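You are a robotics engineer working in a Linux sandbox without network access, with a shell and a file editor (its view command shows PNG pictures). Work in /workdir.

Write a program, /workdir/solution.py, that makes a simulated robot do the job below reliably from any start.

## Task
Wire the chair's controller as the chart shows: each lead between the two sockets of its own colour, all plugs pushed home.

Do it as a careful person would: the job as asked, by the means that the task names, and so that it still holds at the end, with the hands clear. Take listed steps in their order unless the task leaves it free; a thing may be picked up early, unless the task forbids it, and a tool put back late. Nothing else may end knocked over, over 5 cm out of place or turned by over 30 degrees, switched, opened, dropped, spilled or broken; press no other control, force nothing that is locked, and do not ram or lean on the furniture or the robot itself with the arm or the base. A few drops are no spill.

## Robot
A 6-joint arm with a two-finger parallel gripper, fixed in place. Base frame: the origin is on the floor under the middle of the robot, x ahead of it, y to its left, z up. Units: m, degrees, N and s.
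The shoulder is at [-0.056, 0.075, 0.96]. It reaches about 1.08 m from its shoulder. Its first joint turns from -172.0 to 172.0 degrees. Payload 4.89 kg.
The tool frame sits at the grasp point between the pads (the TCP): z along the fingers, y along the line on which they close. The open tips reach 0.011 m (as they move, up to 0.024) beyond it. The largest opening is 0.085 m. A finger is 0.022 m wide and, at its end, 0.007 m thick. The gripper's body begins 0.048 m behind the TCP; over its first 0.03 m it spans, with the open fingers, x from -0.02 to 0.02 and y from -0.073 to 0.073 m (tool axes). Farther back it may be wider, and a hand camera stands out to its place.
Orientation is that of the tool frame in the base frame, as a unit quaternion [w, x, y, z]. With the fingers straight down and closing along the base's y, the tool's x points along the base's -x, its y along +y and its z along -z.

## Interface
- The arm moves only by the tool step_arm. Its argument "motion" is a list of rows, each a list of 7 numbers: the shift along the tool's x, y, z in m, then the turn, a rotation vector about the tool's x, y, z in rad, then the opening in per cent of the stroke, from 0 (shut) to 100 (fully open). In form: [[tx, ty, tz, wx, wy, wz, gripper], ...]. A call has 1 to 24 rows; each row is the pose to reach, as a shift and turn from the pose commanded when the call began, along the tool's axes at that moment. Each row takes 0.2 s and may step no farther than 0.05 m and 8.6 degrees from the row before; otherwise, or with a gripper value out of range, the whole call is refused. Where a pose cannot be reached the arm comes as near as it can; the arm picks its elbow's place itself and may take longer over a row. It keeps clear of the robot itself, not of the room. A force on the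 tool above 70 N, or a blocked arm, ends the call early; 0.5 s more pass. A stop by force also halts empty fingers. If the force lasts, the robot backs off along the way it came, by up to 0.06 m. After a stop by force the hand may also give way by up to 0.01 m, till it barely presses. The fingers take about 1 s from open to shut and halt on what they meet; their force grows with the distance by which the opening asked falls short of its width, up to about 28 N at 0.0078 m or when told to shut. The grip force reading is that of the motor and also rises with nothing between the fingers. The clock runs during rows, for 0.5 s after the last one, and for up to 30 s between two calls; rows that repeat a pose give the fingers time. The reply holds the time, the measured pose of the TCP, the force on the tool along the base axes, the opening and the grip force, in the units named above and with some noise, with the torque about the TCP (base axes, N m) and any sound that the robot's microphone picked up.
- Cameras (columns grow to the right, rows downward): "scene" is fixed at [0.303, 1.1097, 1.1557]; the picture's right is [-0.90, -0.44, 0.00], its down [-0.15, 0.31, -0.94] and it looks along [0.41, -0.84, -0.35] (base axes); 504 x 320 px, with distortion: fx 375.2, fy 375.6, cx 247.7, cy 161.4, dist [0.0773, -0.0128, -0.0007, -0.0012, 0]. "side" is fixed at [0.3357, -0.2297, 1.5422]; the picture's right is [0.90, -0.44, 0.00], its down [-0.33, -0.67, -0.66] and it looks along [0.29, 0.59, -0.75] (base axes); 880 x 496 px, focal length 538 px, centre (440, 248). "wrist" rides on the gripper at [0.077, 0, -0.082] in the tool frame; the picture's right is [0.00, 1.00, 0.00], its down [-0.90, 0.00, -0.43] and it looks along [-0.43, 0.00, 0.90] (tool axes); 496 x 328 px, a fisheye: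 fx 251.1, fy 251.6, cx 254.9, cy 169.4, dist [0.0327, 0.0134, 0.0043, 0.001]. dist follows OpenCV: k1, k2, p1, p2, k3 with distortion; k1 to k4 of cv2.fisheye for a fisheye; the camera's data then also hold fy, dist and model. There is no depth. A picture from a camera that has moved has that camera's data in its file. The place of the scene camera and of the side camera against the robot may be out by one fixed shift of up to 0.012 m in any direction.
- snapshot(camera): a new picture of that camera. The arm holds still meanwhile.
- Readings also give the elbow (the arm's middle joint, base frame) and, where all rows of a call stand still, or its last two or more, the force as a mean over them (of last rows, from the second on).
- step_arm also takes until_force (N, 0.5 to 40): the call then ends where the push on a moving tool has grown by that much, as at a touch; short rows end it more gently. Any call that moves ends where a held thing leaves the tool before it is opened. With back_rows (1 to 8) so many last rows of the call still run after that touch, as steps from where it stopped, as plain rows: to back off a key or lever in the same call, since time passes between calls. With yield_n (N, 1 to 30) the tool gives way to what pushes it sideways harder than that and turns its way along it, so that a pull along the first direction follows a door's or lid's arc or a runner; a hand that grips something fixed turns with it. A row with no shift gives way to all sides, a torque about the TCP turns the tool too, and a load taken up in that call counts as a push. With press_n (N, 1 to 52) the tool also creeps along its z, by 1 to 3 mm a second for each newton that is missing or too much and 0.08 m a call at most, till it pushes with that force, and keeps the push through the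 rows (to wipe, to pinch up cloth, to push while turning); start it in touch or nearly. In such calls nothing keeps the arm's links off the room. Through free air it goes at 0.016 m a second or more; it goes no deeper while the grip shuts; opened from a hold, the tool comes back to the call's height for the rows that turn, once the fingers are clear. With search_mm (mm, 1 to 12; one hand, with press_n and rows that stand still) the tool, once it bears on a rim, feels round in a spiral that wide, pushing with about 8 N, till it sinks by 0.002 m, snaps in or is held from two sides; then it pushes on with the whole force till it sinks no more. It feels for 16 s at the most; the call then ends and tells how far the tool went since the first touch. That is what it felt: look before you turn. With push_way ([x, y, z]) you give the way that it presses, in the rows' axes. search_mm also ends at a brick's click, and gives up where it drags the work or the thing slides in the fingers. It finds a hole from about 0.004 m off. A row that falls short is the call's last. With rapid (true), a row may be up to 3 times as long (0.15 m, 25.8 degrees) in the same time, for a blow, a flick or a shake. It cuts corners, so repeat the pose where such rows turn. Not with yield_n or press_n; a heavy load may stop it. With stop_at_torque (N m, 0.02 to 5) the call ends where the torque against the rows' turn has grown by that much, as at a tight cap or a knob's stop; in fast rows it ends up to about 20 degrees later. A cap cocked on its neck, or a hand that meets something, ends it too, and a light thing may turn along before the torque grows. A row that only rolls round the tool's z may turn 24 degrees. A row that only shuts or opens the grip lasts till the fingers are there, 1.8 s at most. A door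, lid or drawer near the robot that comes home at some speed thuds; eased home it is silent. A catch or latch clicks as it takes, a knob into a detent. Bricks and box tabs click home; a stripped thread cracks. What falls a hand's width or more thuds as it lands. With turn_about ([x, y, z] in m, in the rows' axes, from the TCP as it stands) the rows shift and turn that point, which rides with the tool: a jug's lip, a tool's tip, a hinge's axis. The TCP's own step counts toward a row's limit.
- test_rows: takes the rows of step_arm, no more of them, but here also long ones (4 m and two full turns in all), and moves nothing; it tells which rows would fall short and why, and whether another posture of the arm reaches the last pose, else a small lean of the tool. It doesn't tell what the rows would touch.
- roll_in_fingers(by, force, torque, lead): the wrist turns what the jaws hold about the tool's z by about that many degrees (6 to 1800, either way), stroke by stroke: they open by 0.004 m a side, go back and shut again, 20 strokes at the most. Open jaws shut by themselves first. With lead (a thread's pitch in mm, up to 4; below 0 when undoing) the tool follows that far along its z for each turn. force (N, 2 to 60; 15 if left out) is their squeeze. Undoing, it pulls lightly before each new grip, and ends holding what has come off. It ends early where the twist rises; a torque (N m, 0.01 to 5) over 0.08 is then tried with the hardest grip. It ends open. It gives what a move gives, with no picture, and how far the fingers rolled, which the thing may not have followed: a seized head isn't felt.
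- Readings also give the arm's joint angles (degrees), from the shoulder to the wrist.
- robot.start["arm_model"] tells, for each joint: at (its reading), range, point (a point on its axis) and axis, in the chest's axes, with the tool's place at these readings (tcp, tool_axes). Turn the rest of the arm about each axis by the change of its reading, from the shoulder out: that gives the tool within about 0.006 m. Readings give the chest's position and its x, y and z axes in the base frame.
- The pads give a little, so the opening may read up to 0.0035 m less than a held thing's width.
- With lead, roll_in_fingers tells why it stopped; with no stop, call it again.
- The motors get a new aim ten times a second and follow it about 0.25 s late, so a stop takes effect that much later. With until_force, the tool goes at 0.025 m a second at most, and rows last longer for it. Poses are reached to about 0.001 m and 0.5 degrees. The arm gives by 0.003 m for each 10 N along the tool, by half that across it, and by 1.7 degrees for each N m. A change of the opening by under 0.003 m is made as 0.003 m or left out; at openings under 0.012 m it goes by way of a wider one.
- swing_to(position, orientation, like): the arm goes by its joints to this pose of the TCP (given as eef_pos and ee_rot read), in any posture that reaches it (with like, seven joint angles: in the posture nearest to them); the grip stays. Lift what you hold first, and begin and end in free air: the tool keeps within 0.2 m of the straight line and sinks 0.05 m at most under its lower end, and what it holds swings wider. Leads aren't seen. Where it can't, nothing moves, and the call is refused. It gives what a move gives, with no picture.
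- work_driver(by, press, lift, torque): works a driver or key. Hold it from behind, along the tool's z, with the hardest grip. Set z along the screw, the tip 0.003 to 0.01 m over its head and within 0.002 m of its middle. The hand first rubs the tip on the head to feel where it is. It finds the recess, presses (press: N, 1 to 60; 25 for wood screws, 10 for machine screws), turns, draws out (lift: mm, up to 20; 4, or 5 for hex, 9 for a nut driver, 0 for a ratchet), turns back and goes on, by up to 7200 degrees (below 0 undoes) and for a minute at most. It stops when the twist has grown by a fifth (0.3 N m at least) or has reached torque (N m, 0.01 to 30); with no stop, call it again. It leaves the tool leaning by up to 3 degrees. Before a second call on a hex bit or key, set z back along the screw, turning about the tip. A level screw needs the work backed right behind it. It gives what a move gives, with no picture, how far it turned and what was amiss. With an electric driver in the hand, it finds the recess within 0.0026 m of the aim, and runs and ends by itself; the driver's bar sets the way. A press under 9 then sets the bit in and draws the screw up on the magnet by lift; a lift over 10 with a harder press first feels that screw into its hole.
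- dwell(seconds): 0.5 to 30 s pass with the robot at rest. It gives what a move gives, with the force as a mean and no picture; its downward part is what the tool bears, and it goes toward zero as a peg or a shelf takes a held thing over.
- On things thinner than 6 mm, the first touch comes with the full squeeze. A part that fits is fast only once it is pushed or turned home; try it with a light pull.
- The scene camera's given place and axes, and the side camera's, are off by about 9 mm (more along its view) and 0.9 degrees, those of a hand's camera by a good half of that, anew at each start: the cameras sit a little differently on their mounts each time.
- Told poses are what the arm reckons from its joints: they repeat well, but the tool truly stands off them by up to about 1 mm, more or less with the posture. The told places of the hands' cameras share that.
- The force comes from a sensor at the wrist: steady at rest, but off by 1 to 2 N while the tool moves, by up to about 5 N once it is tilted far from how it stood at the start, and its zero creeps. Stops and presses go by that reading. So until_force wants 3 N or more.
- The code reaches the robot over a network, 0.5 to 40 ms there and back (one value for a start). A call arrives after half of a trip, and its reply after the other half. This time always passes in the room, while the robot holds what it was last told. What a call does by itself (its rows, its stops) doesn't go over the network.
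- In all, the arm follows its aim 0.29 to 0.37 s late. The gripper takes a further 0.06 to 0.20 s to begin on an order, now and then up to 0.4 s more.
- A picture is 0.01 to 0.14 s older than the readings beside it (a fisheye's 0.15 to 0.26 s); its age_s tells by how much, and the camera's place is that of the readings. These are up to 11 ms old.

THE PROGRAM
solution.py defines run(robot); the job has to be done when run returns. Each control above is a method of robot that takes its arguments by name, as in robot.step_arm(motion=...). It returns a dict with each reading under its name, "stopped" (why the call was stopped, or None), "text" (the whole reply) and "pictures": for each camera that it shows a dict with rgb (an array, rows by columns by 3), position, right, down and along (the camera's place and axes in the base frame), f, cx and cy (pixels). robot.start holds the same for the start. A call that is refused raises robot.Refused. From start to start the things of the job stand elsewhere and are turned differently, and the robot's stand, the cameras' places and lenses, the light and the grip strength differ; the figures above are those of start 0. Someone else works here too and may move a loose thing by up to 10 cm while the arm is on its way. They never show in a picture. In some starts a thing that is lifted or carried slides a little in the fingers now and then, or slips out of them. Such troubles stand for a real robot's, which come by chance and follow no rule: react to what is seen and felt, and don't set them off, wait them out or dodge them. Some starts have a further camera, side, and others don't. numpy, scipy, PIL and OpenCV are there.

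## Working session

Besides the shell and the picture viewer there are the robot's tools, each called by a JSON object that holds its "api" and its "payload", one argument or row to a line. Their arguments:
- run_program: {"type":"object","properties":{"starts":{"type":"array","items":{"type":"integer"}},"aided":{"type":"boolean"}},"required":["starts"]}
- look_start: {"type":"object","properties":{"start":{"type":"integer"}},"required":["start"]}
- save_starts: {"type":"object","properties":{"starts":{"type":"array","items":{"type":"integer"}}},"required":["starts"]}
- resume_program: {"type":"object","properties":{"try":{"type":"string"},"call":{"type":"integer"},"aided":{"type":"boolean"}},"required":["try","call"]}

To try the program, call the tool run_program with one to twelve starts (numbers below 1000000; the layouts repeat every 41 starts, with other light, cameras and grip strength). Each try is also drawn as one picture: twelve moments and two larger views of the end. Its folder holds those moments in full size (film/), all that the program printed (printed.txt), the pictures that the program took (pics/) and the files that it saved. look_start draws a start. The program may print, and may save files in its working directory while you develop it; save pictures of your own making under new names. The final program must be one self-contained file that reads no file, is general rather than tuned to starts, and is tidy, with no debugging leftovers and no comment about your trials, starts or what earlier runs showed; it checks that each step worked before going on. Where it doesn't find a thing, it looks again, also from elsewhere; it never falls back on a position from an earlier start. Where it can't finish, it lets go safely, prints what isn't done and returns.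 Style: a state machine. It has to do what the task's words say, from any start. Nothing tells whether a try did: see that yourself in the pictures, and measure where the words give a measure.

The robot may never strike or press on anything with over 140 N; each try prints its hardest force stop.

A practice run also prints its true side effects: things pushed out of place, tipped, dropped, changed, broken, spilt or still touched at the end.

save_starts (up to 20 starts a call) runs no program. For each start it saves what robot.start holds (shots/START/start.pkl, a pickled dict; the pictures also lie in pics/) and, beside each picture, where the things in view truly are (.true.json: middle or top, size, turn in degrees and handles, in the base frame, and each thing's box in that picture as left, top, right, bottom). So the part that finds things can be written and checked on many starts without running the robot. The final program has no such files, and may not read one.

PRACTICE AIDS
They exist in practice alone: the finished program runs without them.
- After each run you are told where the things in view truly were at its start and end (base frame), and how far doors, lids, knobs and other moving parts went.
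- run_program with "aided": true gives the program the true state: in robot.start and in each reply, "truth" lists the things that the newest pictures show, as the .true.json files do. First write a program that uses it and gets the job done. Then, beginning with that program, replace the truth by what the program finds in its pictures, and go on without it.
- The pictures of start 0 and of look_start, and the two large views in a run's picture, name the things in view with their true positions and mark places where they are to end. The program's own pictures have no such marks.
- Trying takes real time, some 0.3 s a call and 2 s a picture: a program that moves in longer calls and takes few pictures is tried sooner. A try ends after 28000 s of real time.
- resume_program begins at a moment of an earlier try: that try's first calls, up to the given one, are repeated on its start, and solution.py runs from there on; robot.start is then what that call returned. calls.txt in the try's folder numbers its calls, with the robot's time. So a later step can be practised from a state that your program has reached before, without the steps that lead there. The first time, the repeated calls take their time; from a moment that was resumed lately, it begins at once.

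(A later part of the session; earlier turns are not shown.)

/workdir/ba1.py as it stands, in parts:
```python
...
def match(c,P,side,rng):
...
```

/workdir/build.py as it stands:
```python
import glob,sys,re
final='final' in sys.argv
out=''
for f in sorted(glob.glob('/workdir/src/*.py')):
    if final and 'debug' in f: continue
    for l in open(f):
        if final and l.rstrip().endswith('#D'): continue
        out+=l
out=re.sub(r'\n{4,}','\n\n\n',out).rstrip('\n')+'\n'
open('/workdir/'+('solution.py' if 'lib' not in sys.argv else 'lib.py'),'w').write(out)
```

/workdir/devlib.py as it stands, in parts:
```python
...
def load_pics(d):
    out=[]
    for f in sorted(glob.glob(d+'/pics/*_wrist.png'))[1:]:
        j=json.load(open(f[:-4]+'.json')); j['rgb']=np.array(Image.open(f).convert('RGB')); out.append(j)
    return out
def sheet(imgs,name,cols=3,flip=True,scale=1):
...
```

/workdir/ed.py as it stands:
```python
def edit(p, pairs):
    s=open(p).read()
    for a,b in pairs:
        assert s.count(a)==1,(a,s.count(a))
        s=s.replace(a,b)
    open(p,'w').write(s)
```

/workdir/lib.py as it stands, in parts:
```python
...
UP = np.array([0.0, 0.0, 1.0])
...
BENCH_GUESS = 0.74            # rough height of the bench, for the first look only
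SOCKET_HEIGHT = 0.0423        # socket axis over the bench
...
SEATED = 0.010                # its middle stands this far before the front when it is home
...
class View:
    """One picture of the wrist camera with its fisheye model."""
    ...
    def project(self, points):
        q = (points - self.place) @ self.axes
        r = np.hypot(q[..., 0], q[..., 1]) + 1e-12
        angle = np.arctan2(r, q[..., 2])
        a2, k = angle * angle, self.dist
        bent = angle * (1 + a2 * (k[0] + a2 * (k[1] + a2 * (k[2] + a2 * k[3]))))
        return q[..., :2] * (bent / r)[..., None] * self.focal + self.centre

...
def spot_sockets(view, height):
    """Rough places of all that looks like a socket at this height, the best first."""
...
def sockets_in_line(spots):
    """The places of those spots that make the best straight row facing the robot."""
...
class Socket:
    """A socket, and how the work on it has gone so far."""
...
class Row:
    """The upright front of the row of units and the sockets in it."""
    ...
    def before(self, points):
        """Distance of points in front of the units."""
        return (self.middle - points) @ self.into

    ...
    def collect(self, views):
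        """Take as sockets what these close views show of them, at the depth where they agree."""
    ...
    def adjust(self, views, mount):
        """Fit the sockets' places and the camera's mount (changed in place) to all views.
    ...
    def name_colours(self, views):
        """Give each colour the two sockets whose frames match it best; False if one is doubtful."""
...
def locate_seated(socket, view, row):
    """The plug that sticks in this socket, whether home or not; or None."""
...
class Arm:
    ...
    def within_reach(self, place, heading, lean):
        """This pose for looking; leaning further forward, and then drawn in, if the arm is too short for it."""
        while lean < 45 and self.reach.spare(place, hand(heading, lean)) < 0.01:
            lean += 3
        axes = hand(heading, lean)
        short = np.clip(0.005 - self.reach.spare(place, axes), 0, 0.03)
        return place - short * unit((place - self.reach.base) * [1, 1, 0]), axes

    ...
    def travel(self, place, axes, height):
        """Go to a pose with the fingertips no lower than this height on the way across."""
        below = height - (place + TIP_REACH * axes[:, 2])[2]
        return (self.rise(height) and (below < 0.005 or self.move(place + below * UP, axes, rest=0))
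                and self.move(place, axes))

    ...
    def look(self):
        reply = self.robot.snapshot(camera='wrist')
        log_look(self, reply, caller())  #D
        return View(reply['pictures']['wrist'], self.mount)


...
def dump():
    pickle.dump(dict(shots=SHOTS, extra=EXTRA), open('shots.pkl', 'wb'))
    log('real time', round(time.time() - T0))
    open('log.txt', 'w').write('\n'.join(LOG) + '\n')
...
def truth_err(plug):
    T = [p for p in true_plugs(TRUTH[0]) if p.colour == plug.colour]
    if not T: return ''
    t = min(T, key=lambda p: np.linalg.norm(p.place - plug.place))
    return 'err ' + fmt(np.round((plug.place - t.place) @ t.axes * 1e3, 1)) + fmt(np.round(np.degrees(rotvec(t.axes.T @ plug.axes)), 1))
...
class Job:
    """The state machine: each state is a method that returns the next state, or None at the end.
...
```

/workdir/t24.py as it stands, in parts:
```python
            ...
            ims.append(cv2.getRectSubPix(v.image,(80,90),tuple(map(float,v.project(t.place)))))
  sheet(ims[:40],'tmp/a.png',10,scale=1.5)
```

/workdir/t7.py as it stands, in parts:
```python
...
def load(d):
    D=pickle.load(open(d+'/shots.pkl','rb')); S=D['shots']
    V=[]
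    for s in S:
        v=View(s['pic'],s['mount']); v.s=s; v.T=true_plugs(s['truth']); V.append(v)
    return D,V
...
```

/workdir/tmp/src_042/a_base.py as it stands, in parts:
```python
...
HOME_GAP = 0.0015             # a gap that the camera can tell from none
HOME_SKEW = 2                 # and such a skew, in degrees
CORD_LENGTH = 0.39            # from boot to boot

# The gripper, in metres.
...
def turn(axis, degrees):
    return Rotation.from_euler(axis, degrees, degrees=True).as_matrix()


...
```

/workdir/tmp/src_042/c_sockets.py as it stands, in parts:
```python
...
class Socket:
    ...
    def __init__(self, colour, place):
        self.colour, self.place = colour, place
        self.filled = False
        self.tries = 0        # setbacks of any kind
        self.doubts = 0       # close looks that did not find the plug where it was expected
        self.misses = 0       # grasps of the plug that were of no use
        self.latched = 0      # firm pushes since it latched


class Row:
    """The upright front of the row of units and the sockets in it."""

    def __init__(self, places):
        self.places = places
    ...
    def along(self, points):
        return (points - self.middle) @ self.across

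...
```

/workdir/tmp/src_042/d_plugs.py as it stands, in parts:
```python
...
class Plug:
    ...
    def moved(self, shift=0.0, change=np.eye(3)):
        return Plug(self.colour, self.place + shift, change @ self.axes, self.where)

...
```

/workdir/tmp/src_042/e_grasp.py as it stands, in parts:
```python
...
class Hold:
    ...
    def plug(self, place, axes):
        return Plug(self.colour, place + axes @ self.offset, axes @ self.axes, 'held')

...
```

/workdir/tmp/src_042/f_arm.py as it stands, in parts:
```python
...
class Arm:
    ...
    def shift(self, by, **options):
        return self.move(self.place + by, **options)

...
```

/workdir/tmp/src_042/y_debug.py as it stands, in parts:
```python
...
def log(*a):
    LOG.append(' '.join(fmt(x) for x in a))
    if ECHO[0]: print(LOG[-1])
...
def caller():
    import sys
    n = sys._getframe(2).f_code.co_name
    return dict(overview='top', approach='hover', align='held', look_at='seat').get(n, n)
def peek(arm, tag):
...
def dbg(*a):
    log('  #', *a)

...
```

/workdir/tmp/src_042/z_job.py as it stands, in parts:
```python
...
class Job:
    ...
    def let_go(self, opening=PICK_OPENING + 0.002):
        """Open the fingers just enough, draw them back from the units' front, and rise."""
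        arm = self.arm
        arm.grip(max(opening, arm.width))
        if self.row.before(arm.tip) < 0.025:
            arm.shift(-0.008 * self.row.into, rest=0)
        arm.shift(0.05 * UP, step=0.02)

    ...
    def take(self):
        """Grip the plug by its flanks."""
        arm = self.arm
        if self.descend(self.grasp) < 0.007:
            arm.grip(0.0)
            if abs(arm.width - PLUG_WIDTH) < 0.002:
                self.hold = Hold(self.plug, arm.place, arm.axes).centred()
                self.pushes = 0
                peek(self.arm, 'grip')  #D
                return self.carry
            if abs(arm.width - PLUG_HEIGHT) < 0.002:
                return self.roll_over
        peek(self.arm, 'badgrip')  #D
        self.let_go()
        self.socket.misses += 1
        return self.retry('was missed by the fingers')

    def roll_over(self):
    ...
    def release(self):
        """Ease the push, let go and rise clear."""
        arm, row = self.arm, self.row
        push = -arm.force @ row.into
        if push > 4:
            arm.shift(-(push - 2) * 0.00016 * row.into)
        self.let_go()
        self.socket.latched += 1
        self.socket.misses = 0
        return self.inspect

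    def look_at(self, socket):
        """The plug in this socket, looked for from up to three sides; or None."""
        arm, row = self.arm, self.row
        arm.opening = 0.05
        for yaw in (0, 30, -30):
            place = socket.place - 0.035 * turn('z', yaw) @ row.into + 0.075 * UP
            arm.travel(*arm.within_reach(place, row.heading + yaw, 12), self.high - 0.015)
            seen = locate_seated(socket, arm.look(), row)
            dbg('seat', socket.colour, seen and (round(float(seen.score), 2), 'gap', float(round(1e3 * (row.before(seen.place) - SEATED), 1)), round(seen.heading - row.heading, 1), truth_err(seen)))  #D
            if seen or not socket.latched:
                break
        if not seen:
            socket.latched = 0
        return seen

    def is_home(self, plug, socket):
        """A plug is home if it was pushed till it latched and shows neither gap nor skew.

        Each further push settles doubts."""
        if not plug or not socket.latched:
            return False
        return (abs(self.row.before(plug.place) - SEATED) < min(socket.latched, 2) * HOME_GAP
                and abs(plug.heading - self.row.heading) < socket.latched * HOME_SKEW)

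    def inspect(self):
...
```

```bash
cd /workdir && python3 build.py lib && cat > t30.py <<'EOF'
# replay a final-build run from its saved pictures: row, mount and the seat looks
from lib import *
import sys, json, glob, os
from PIL import Image
from devlib import sheet
d=sys.argv[1]
def pic(f):
    p=json.load(open(f[:-4]+'.json')); p['rgb']=np.array(Image.open(f).convert('RGB')); return p
F=sorted(glob.glob(d+'/pics/*_wrist.png'))[1:]
mount=np.zeros(6)
row=Row(sockets_in_line(spot_sockets(View(pic(F[0]),mount),BENCH_GUESS+SOCKET_HEIGHT)))
views=[View(pic(f),mount) for f in F[1:6]]
assert row.collect(views)
views+=[View(pic(f),mount) for f in F[6:10]]
print(row.adjust(views,mount),mount*1e3,row.middle); row.name_colours(views)
ims=[]
for f in F[10:]:
    v=View(pic(f),mount)
    if abs(v.told[1][2,2]+0.79)>0.12 : continue
    so=min(row.sockets,key=lambda s:abs(s.place[1]-v.told[0][1]))
    if abs(so.place[1]-v.told[0][1])>0.004 or abs(row.before(v.told[0])-0.125)>0.03 or abs(v.told[0][2]-0.92)>0.02: continue
    p=locate_seated(so,v,row)
    print(os.path.basename(f),so.colour,so.place.round(3),p and (round(float(p.score),2),'gap',round(float(row.before(p.place)-SEATED)*1e3,1),'dz',round(float(p.place[2]-so.place[2])*1e3,1),'skew',round(p.heading-row.heading,1),'pitch',round(float(np.degrees(p.axes[2,0])),1)))
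    if len(sys.argv)>2 and abs(so.place[1]-float(sys.argv[2]))<0.01:
        c=v.project(so.place-0.012*row.into).round().astype(int); im=v.image[c[1]-45:c[1]+45,c[0]-45:c[0]+45].astype(np.uint8)
        im=cv2.resize(im,None,fx=4,fy=4,interpolation=cv2.INTER_CUBIC); cv2.putText(im,os.path.basename(f)[:3],(3,14),0,0.5,(255,0,255),1); ims.append(im)
if ims: sheet(ims,'tmp/a.png',4,scale=1)
EOF
python3 t30.py runs/042_start33 0.035
```

```text
0.07279741604869372 [-3.36975551  1.85188915  5.00345218 -0.03566395  2.88056272  4.66835577] [0.86092916 0.17536183 0.78137608]
060_wrist.png yellow [0.861 0.035 0.781] (0.83, 'gap', 0.0, 'dz', 0.1, 'skew', 0.1, 'pitch', -0.7)
095_wrist.png yellow [0.861 0.158 0.781] (0.7, 'gap', 0.4, 'dz', 0.1, 'skew', -0.1, 'pitch', -0.9)
129_wrist.png red [0.861 0.284 0.781] (0.8, 'gap', -0.1, 'dz', 0.1, 'skew', 0.1, 'pitch', -0.7)
162_wrist.png red [0.861 0.395 0.781] (0.87, 'gap', -0.4, 'dz', 0.1, 'skew', 0.6, 'pitch', -0.1)
198_wrist.png blue [0.861 0.242 0.781] (0.76, 'gap', -0.1, 'dz', 0.1, 'skew', -0.1, 'pitch', -0.3)
238_wrist.png blue [0.861 0.535 0.781] (0.8, 'gap', 0.1, 'dz', 0.0, 'skew', 0.1, 'pitch', -0.3)
270_wrist.png white [0.861 0.116 0.781] (0.89, 'gap', 0.5, 'dz', 0.1, 'skew', 0.4, 'pitch', -1.3)
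305_wrist.png white [ 0.861 -0.151  0.781] (0.92, 'gap', 0.9, 'dz', 0.1, 'skew', -0.2, 'pitch', -1.9)
337_wrist.png green [ 0.861 -0.059  0.781] (0.93, 'gap', 0.4, 'dz', 0.0, 'skew', -0.6, 'pitch', -0.5)
583_wrist.png green [0.861 0.2   0.781] (0.87, 'gap', 0.5, 'dz', 0.1, 'skew', 0.2, 'pitch', -0.2)
585_wrist.png white [ 0.861 -0.151  0.781] (0.87, 'gap', 1.0, 'dz', 0.1, 'skew', -0.7, 'pitch', -1.2)
587_wrist.png green [ 0.861 -0.059  0.781] (0.93, 'gap', 0.7, 'dz', 0.1, 'skew', -1.3, 'pitch', 0.1)
590_wrist.png yellow [0.861 0.035 0.781] (0.85, 'gap', 1.5, 'dz', 0.1, 'skew', -0.6, 'pitch', -1.5)
592_wrist.png white [0.861 0.116 0.781] (0.89, 'gap', 0.9, 'dz', 0.1, 'skew', 1.9, 'pitch', -1.2)
594_wrist.png yellow [0.861 0.158 0.781] (0.7, 'gap', 1.1, 'dz', 0.1, 'skew', -0.2, 'pitch', -0.8)
596_wrist.png green [0.861 0.2   0.781] (0.85, 'gap', 0.9, 'dz', 0.1, 'skew', 0.2, 'pitch', -0.1)
598_wrist.png blue [0.861 0.242 0.781] (0.68, 'gap', -0.1, 'dz', 0.1, 'skew', -0.6, 'pitch', -0.0)
600_wrist.png red [0.861 0.284 0.781] (0.75, 'gap', -0.4, 'dz', 0.1, 'skew', 0.1, 'pitch', -0.2)
602_wrist.png red [0.861 0.395 0.781] (0.89, 'gap', -0.5, 'dz', 0.1, 'skew', 0.2, 'pitch', -0.3)
604_wrist.png blue [0.861 0.535 0.781] (0.81, 'gap', -0.1, 'dz', 0.0, 'skew', -0.1, 'pitch', -0.6)
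```

```bash
cd /workdir && cat > t31.py <<'EOF'
# growth of the seat gap between the look after the push and later looks
import re,glob,sys,numpy as np
G=[]
for d in sorted(glob.glob('runs/0[234]*')):
    try: L=open(d+'/log.txt').read().split('\n')
    except: continue
    first={}; y=None; st=None; fresh=False
    for l in L:
        if l.startswith('STATE'):
            st=l.split()[1]
            if st in('release','press'): fresh=True
        m=re.match(r'\s+mv \d+ t \S+ \[([-\d.]+), ([-\d.]+)',l)
        if m: y=float(m.group(2))
        m=re.match(r"\s+# seat (\w+) \(([\d.]+), 'gap', ([-\d.]+), ([-\d.]+), 'err \[ *([-\d.]+)",l)
        if m:
            c,g,sk,e=m.group(1),float(m.group(3)),float(m.group(4)),float(m.group(5))
            key=next((k for k in first if k[0]==c and abs(k[1]-y)<0.02),(c,y))
            if st=='inspect' and fresh: first[key]=(g,g+e,sk); fresh=False
            elif key in first and st=='check_all':
                G.append((g-first[key][0],g+e-first[key][1],g,sk-first[key][2],d,c))
A=np.array([g[:4] for g in G]); print(len(A))
for lo,hi in((-9,-0.5),(-0.5,0.5),(0.5,1.4),(1.4,20)):
    s=A[(A[:,1]>lo)&(A[:,1]<=hi)]
    if len(s): print('true growth',lo,hi,len(s),'seen growth pct',np.percentile(s[:,0],[0,5,50,95,99,100]).round(2))
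for t in (0.6,0.7,0.8,0.9,1.0,1.2): print(t,(A[:,0]>t).sum(), ((A[:,0]>t)&(A[:,2]<1.5)).sum())
for g in G:
    if g[0]>0.85 or g[1]>1.2: print(np.round(g[:4],1),g[4:])
EOF
python3 t31.py
```

```text
1452
true growth -9 -0.5 5 seen growth pct [-0.5  -0.48 -0.2   0.84  0.97  1.  ]
true growth -0.5 0.5 1375 seen growth pct [-1.5 -0.6  0.1  0.8  1.1  2.8]
true growth 0.5 1.4 47 seen growth pct [-2.   -1.41  0.1   1.8   2.2   2.2 ]
true growth 1.4 20 25 seen growth pct [-0.6  -0.28  1.2   3.2   3.2   3.2 ]
0.6 181 165
0.7 113 97
0.8 74 58
0.9 57 41
1.0 40 25
1.2 29 14
[ 0.9  0.1  0.5 -0.7] ('runs/020_start48', 'blue')
[ 0.9 -0.1  0.2 -0.8] ('runs/020_start50', 'yellow')
[ 1.4 -0.   0.7 -0.2] ('runs/021_start83', 'blue')
[1.4 0.  0.7 0. ] ('runs/021_start86', 'blue')
[ 0.9 -0.1  0.1 -0.4] ('runs/021_start86', 'blue')
[0.9 0.  0.2 0.2] ('runs/021_start86', 'blue')
[1.5 0.  0.8 0.4] ('runs/021_start86', 'blue')
[ 0.9  0.   1.1 -0.3] ('runs/022_start89', 'white')
[1.2 0.1 0.7 0.4] ('runs/022_start90', 'green')
[0.9 0.2 1.1 0. ] ('runs/023_start97', 'green')
[0.9 0.8 0.8 5.7] ('runs/023_start97', 'yellow')
[ 0.9  0.1  1.1 -0.2] ('runs/023_start98', 'green')
[ 1.  -0.6  1.9 11.9] ('runs/023_start99', 'white')
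[ 1.8  0.8  1.7 -7.6] ('runs/024_start101', 'blue')
[3.2 2.1 3.2 4.2] ('runs/025_start124', 'yellow')
[1.5 0.1 1.7 0.2] ('runs/025_start124', 'red')
[ 0.9 -0.1  0.3  0. ] ('runs/026_start131', 'white')
[ 1.3 -0.  -0.2  0. ] ('runs/026_start132', 'red')
[ 1.2  0.  -0.3  0.2] ('runs/026_start132', 'red')
[ 1.3 -0.  -0.2  0.1] ('runs/026_start132', 'red')
[1.  0.  0.8 0.1] ('runs/026_start134', 'red')
[3.2 3.1 2.6 0.4] ('runs/026_start138', 'yellow')
[1.  0.1 0.6 0.2] ('runs/026_start138', 'green')
[ 1.2  0.9  1.1 -6.8] ('runs/027_start141', 'yellow')
[ 1.   1.   0.6 -2. ] ('runs/027_start141', 'yellow')
[ 1.7  2.2  1.8 -4. ] ('runs/027_start141', 'green')
[ 2.3  2.5  2.2 -6.6] ('runs/027_start141', 'green')
[ 1.3  1.   0.9 -2.9] ('runs/027_start141', 'yellow')
[ 1.2  2.3  1.4 -0.6] ('runs/027_start141', 'green')
[ 1.4  1.6  1.6 -4. ] ('runs/027_start141', 'green')
[1.  2.  0.5 0. ] ('runs/027_start141', 'green')
[ 1.1  1.1  0.7 -2. ] ('runs/027_start141', 'yellow')
[1.  2.1 1.2 0. ] ('runs/027_start141', 'green')
[ 0.9 -0.   0.7  0.1] ('runs/027_start164', 'blue')
[1.3 0.  0.5 1.3] ('runs/027_start179', 'white')
[ 0.9 -0.1  1.1 -1.8] ('runs/033_start105', 'blue')
[1.7 2.  1.3 3.7] ('runs/035_start205', 'yellow')
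[-0.1  1.9  1.5  3.8] ('runs/035_start269', 'blue')
[ 1.  -0.   0.8 -0.2] ('runs/037_start220', 'green')
[ 1.2  0.1  1.  -0.1] ('runs/037_start220', 'green')
[-0.6  2.1  0.5 -1.9] ('runs/037_start220', 'yellow')
[-0.2  2.1  0.9 -2.8] ('runs/037_start220', 'yellow')
[ 1.   0.   0.9 -0.4] ('runs/037_start220', 'white')
[ 0.5  2.1  0.2 -1.9] ('runs/037_start220', 'yellow')
[ 0.9 -0.1  0.8 -0.2] ('runs/037_start220', 'white')
[ 0.9  2.2  0.6 -1.6] ('runs/037_start220', 'yellow')
[ 1.2  2.1  0.9 -1.7] ('runs/037_start220', 'yellow')
[ 1.6  3.   1.3 -2.2] ('runs/037_start220', 'yellow')
[ 1.   0.   0.9 -0.3] ('runs/037_start220', 'white')
[-0.3  1.2 -0.1 -1.9] ('runs/037_start220', 'yellow')
[ 0.8  2.   1.  -3.3] ('runs/037_start220', 'yellow')
[ 0.9 -0.1  0.7  0.5] ('runs/037_start220', 'white')
[ 1.   0.   0.9 -0.4] ('runs/037_start220', 'white')
[ 1.1  0.1  0.9 -0.6] ('runs/037_start220', 'green')
[ 0.8  2.   0.2 -1.5] ('runs/037_start220', 'yellow')
[ 1.   0.1  0.8 -0.3] ('runs/037_start220', 'green')
[ 1.3  1.9  0.7 -1.9] ('runs/037_start220', 'yellow')
[ 1.4  3.   0.8 -2.1] ('runs/037_start220', 'yellow')
[ 0.9  0.1  0.7 -0.5] ('runs/037_start220', 'green')
[ 1.   0.1  0.8 -0.3] ('runs/037_start220', 'green')
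[ 0.   2.1  0.3 -2.4] ('runs/037_start220', 'yellow')
[ 1.  -0.   0.8 -0.2] ('runs/037_start220', 'green')
[ 1.1 -0.1  0.9  0.8] ('runs/037_start220', 'white')
[0.9 0.1 0.7 0.1] ('runs/037_start220', 'green')
[ 0.9 -0.   0.7 -0.7] ('runs/037_start220', 'green')
[-0.3  2.   0.1 -3. ] ('runs/037_start220', 'yellow')
[ 1.1 -0.   0.6 -0.1] ('runs/039_start144', 'green')
[ 2.7  4.   2.3 -8.3] ('runs/039_start144', 'yellow')
[2.8 0.1 2.2 0.2] ('runs/039_start209', 'green')
[2.2 1.1 1.6 0.8] ('runs/039_start209', 'green')
[2.2 1.1 1.6 1. ] ('runs/039_start209', 'green')
[ 0.9 -0.1  0.6 -0.7] ('runs/039_start210', 'blue')
[3.2 3.9 3.  8.3] ('runs/039_start223', 'yellow')
[0.9 0.  0.8 0.2] ('runs/039_start223', 'blue')
[0.9 0.  0.4 0.1] ('runs/039_start224', 'yellow')
[ 0.9 -0.   0.7 -0.4] ('runs/039_start224', 'blue')
[1.5 1.1 0.6 1.2] ('runs/039_start261', 'white')
[ 1.1 -0.   0.5 -0.2] ('runs/040_start226', 'green')
[1.5 0.  1.1 1.1] ('runs/040_start250', 'green')
[1.5 1.8 1.6 7. ] ('runs/040_start264', 'yellow')
[ 1.1 -0.1  0.7 -0.1] ('runs/040_start264', 'blue')
[1.3 1.  1.5 0.6] ('runs/040_start302', 'white')
[1.8 1.1 1.7 2.2] ('runs/041_start343', 'white')
```

View /workdir/runs/042_start33/pics/000_side.png

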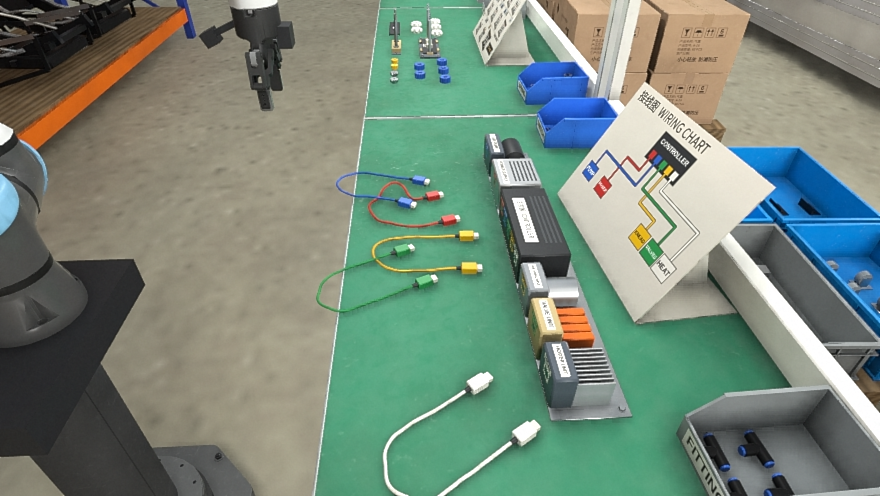

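View /workdir/runs/042_start33/pics/590_wrist.png

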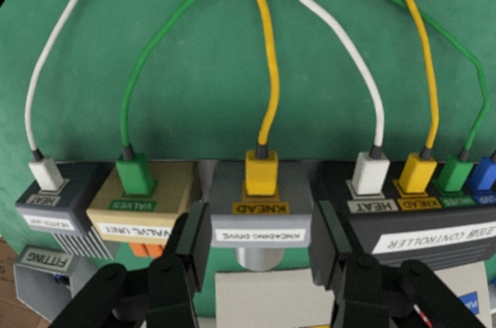

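```bash
cd /workdir && cat > tmp/exp.py <<'EOF'

def run(robot):
    job = Job(robot)
    D = pickle.load(open('/workdir/runs/043_start33/shots.pkl', 'rb')) if False else None
    job.row = row = Row(np.array(PLACES))
    row.sockets = [Socket(c, np.array(p)) for c, p in SOCKETS]
    arm = job.arm
    arm.mount[:] = MOUNT
    arm.opening = 0.05
    for rep in range(2):
        for socket in row.sockets[::1 - 2 * rep]:
            out = []
            for yaw, before, beyond, dw in ((0, 0.035, 0, 0), (80, 0.012, 0.02, 0), (80, 0.012, 0.02, 1)):
                side = 1 if row.across @ (socket.place - arm.reach.base) > 0 else -1
                place = socket.place - before * row.into + 0.08 * UP + beyond * side * row.across
                pose = arm.within_reach(place, row.heading + side * yaw, 12)
                if dw: robot.dwell(seconds=1)
                else: arm.travel(*pose, job.high - 0.015)
                v = arm.look()
                p = locate_seated(socket, v, row)
                out.append(p and (round(float(p.score), 2), round(float(row.before(p.place) - SEATED) * 1e3, 2), round(p.heading - row.heading, 1)))
            print(socket.colour, socket.place[1].round(3), out, 'lean', round(float(np.degrees(np.arccos(-pose[1][2, 2])))), truth_err(p) if p else '')
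    dump()
EOF
cat >> t30.py <<'EOF'
open('tmp/exp_head.py','w').write('PLACES=%r\nSOCKETS=%r\nMOUNT=%r\n'%(row.places.tolist(),[(s.colour,s.place.tolist()) for s in row.sockets],mount.tolist()))
EOF
python3 t30.py runs/042_start33 >/dev/null; cat lib.py tmp/exp_head.py tmp/exp.py > solution.py; tail -3 runs/042_start33/calls.txt; grep -n "^def run" solution.py
```

```text
551 860.1 s step_arm
552 860.1 s snapshot
553 861.9 s step_arm
1718:def run(robot):
1730:def run(robot):
```

{"api": "resume_program", "payload": {
  "try": "042_start33",
  "call": 604,
  "aided": true
}}

```text
refused: call: 1 to 553 in that try
```

{"api": "resume_program", "payload": {
  "try": "042_start33",
  "call": 552,
  "aided": true
}}

```text
start 33: the program ran to its end; ended at 1020 s after 120 calls; force stops 0; side effects: none; picture: runs/044_start33/film.png
truly, at the start (base frame, m): red lead middle [0.633, 0.356, 0.748]; red plug middle [0.753, 0.298, 0.747], turned -73.0 degrees; red plug middle [0.723, 0.397, 0.747], turned -73.0 degrees; blue lead middle [0.562, 0.461, 0.744]; blue plug middle [0.659, 0.367, 0.748], turned -112.0 degrees; blue plug middle [0.693, 0.466, 0.747], turned -111.0 degrees; yellow lead middle [0.662, 0.192, 0.743]; yellow plug middle [0.786, 0.238, 0.747], turned -93.0 degrees; yellow plug middle [0.781, 0.134, 0.747], turned -93.0 degrees; green lead middle [0.561, 0.099, 0.743]; green plug middle [0.651, 0.197, 0.747], turned -66.0 degrees; green plug middle [0.693, 0.1, 0.747], turned -66.0 degrees; white lead middle [0.69, -0.244, 0.743]; white plug middle [0.766, -0.135, 0.747], turned -58.0 degrees; white plug middle [0.821, -0.223, 0.747], turned -58.0 degrees
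truly, at the end (base frame, m): red lead middle [0.754, 0.379, 0.764]; red plug middle [0.85, 0.285, 0.782], turned -90.0 degrees; red plug middle [0.85, 0.395, 0.782], turned -90.0 degrees; blue lead middle [0.754, 0.389, 0.768]; blue plug middle [0.85, 0.243, 0.782], turned -90.0 degrees; blue plug middle [0.85, 0.536, 0.782], turned -90.0 degrees; yellow lead middle [0.733, 0.088, 0.758]; yellow plug middle [0.85, 0.159, 0.782], turned -91.0 degrees; yellow plug middle [0.848, 0.035, 0.783], turned -91.0 degrees; green lead middle [0.751, 0.078, 0.764]; green plug middle [0.85, 0.2, 0.782], turned -90.0 degrees; green plug middle [0.85, -0.057, 0.782], turned -92.0 degrees; white lead middle [0.748, -0.02, 0.763]; white plug middle [0.85, 0.116, 0.782], turned -88.0 degrees; white plug middle [0.85, -0.15, 0.782], turned -91.0 degrees; air fitting middle [1.061, -0.271, 0.752], turned -89.0 degrees
white -0.151 [(0.91, 0.87, -0.8), (0.98, 0.5, -0.2), (0.98, 0.62, -0.6)] lean 12 err [ 0.5 -0.2 -0.5][ 0.3 -0.5  0.5]
green -0.059 [(0.92, 0.97, -1.1), (0.99, 0.55, -1.0), (0.99, 0.53, -1.3)] lean 12 err [ 0.6 -0.6 -0.7][ 0.2 -0.4  0.8]
yellow 0.035 [(0.86, 1.23, -0.6), (0.97, 1.82, -1.5), (0.98, 1.81, -1.3)] lean 12 err [ 1.3  0.  -1.4][-0.3 -1.1 -0.3]
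white 0.116 [(0.86, 0.93, 2.3), (0.98, 0.5, 1.5), (0.98, 0.51, 1.6)] lean 12 err [ 0.4 -1.  -0.6][-0.4  0.1 -0.4]
yellow 0.158 [(0.68, 0.68, -0.6), (0.91, 0.31, -0.6), (0.91, 0.39, -0.6)] lean 12 err [ 0.6 -1.3 -0.6][-0.2  1.2  0.4]
green 0.2 [(0.85, 0.9, 0.0), (0.6, 0.38, 0.1), (0.64, 0.25, -0.2)] lean 12 err [ 0.7 -0.4 -0.7][-0.   0.7 -0.2]
blue 0.242 [(0.74, 0.41, -0.4), (0.97, 0.07, -0.8), (0.97, 0.01, -0.7)] lean 12 err [ 0.9 -1.2 -0.6][-0.1 -0.6 -0.7]
red 0.284 [(0.74, 0.05, -0.0), (0.97, -0.04, -0.4), (0.97, -0.1, -0.4)] lean 12 err [ 1.  -0.9 -0.6][-0.1 -0.9 -0.4]
red 0.395 [(0.88, -0.02, 0.4), (0.97, 0.07, -0.2), (0.96, -0.01, -0.3)] lean 12 err [ 0.8 -0.2 -0.6][-0.2 -0.9 -0.2]
blue 0.535 [(0.79, -0.1, 0.2), (0.95, 0.12, -0.3), (0.94, 0.03, -0.2)] lean 21 err [ 0.6 -1.  -0.5][-0.  -0.9 -0.2]
blue 0.535 [(0.78, -0.61, 0.5), (0.94, -0.09, -0.1), (0.94, -0.22, -0.2)] lean 21 err [ 0.9 -1.  -0.5][ 0.  -0.8 -0.1]
red 0.395 [(0.88, 0.07, 0.3), (0.96, 0.21, -0.5), (0.96, 0.07, -0.4)] lean 12 err [ 0.7 -0.1 -0.6][-0.2 -0.9 -0.4]
red 0.284 [(0.75, -0.22, 0.2), (0.97, 0.19, -0.4), (0.98, -0.0, -0.3)] lean 12 err [ 0.9 -0.7 -0.5][-0.1 -0.9 -0.3]
blue 0.242 [(0.73, 0.13, -0.7), (0.97, -0.02, -0.8), (0.97, -0.06, -0.8)] lean 12 err [ 1.  -1.4 -0.6][-0.1 -0.6 -0.8]
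green 0.2 [(0.86, 0.64, -0.3), (0.61, 0.34, -0.0), (0.6, 0.1, -0.1)] lean 12 err [ 0.8 -0.5 -0.7][-0.1  1.1 -0. ]
yellow 0.158 [(0.68, 1.19, -0.4), (0.92, 0.43, -0.6), (0.92, 0.42, -0.6)] lean 12 err [ 0.5 -1.2 -0.6][-0.2  1.3  0.5]
white 0.116 [(0.87, 0.85, 1.9), (0.99, 0.38, 1.7), (0.98, 0.33, 1.8)] lean 12 err [ 0.6 -0.9 -0.6][-0.3  0.  -0.2]
yellow 0.035 [(0.85, 1.4, -0.7), (0.98, 1.64, -1.4), (0.98, 1.56, -1.2)] lean 12 err [ 1.5 -0.3 -1.5][-0.3 -0.8 -0.2]
green -0.059 [(0.93, 0.96, -1.5), (0.99, 0.8, -1.4), (0.99, 0.74, -1.3)] lean 12 err [ 0.4 -0.8 -0.6][ 0.2 -0.7  0.8]
white -0.151 [(0.91, 1.19, -0.4), (0.98, 0.62, -0.7), (0.98, 0.56, -0.5)] lean 12 err [ 0.6  0.1 -0.5][ 0.4 -0.4  0.5]
```

```bash
cd /workdir && python3 - <<'EOF'
from ed import edit
edit('src/a_base.py',[("""HOME_SKEW = 2                 # and such a skew, in degrees
""","""HOME_SKEW = 2                 # and such a skew, in degrees
CREEP = 0.0007                # a change of the gap that it can tell
""")])
edit('src/c_sockets.py',[("""        self.latched = 0      # firm pushes since it latched
""","""        self.latched = 0      # firm pushes since it latched
        self.gap = np.inf     # the least gap that was seen since the last of them

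    def pushed(self):
        self.latched += 1
        self.gap = np.inf
""")])
edit('src/z_job.py',[("""        self.let_go()
        self.socket.latched += 1
        self.socket.misses = 0
""","""        self.let_go()
        self.socket.pushed()
        self.socket.misses = 0
"""),("""            self.socket.latched += 1
            arm.shift(""","""            self.socket.pushed()
            arm.shift("""),
("""    def look_at(self, socket):
        \"\"\"The plug in this socket, looked for from up to three sides; or None.\"\"\"
        arm, row = self.arm, self.row
        arm.opening = 0.05
        for yaw in (0, 30, -30):
            place = socket.place - 0.035 * turn('z', yaw) @ row.into + 0.075 * UP
            arm.travel(*arm.within_reach(place, row.heading + yaw, 12), self.high - 0.015)
            seen = locate_seated(socket, arm.look(), row)
            dbg('seat', socket.colour, seen and (round(float(seen.score), 2), 'gap', float(round(1e3 * (row.before(seen.place) - SEATED), 1)), round(seen.heading - row.heading, 1), truth_err(seen)))  #D
            if seen or not socket.latched:
                break
        if not seen:
            socket.latched = 0
        return seen
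""","""    def look_from(self, socket, offset, yaw):
        \"\"\"The plug in this socket as seen with the hand so far off it and so turned; or None.\"\"\"
        arm, row = self.arm, self.row
        arm.opening = 0.05
        arm.travel(*arm.within_reach(socket.place + offset, row.heading + yaw, 12), self.high - 0.015)
        seen = locate_seated(socket, arm.look(), row)
        dbg('seat' if abs(yaw) < 50 else 'across', socket.colour, seen and (round(float(seen.score), 2), 'gap', float(round(1e3 * (row.before(seen.place) - SEATED), 2)), round(seen.heading - row.heading, 1), truth_err(seen)), socket.place[1].round(3))  #D
        return seen

    def look_at(self, socket):
        \"\"\"The plug in this socket, looked for from up to three sides; or None.

        Its gap is taken from a view across it, for from behind a sag looks like a gap.\"\"\"
        row = self.row
        for yaw in (0, 30, -30):
            seen = self.look_from(socket, 0.075 * UP - 0.035 * turn('z', yaw) @ row.into, yaw)
            if seen or not socket.latched:
                break
        if not seen:
            socket.latched = 0
            return None
        side = 1 if row.along(socket.place) > row.along(self.arm.reach.base) else -1
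        across = self.look_from(socket, row.axes @ [-0.012, 0.02 * side, 0.08], 80 * side) or seen
        return seen.moved(((across.place - seen.place) @ row.into) * row.into)
"""),
("""        \"\"\"A plug is home if it was pushed till it latched and shows neither gap nor skew.

        Each further push settles doubts.\"\"\"
        if not plug or not socket.latched:
            return False
        return (abs(self.row.before(plug.place) - SEATED) < min(socket.latched, 2) * HOME_GAP
                and abs(plug.heading - self.row.heading) < socket.latched * HOME_SKEW)
""","""        \"\"\"A plug is home if it was pushed till it latched, has not crept out since and shows neither gap nor skew.

        Each further push settles doubts.\"\"\"
        if not plug or not socket.latched:
            return False
        gap = self.row.before(plug.place) - SEATED
        socket.gap = min(socket.gap, gap)
        return (abs(gap) < min(socket.latched, 2) * HOME_GAP and gap - socket.gap < (1 + socket.latched) / 2 * CREEP
                and abs(plug.heading - self.row.heading) < socket.latched * HOME_SKEW)
""")])
edit('src/y_debug.py',[("look_at='seat'","look_from='seat'")])
EOF
python3 build.py && python3 - <<'EOF'
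import glob,pickle,numpy as np
seen={}
for d in sorted(glob.glob('/workdir/runs/0[234]*')):
    try:
        s=int(d.split('start')[1])%41
        if s in seen: continue
        S=pickle.load(open(d+'/shots.pkl','rb'))['extra']['row']['sockets']
    except Exception as e: continue
    P=np.array([p for c,p in S]); seen[s]=1
    print(s,P[:,0].mean().round(2),P[:,1].min().round(2),P[:,1].max().round(2),end=' | ')
EOF
```

```text
6 0.86 -0.1 0.59 | 7 0.86 -0.1 0.59 | 8 0.76 -0.1 0.59 | 9 0.81 -0.05 0.64 | 10 0.86 -0.05 0.63 | 11 0.76 -0.1 0.58 | 12 0.71 -0.05 0.63 | 13 0.86 -0.1 0.59 | 14 0.71 -0.15 0.54 | 18 0.81 -0.1 0.59 | 19 0.86 -0.05 0.64 | 0 0.81 0.0 0.69 | 1 0.81 0.0 0.69 | 2 0.76 0.0 0.69 | 3 0.86 -0.15 0.54 | 4 0.71 -0.1 0.59 | 5 0.81 -0.05 0.63 | 15 0.81 -0.15 0.53 | 16 0.71 -0.1 0.59 | 17 0.81 -0.1 0.58 | 23 0.81 0.05 0.73 | 21 0.81 -0.05 0.64 | 20 0.76 -0.15 0.54 | 22 0.81 -0.05 0.64 | 24 0.81 -0.05 0.64 | 33 0.86 -0.15 0.53 | 
```

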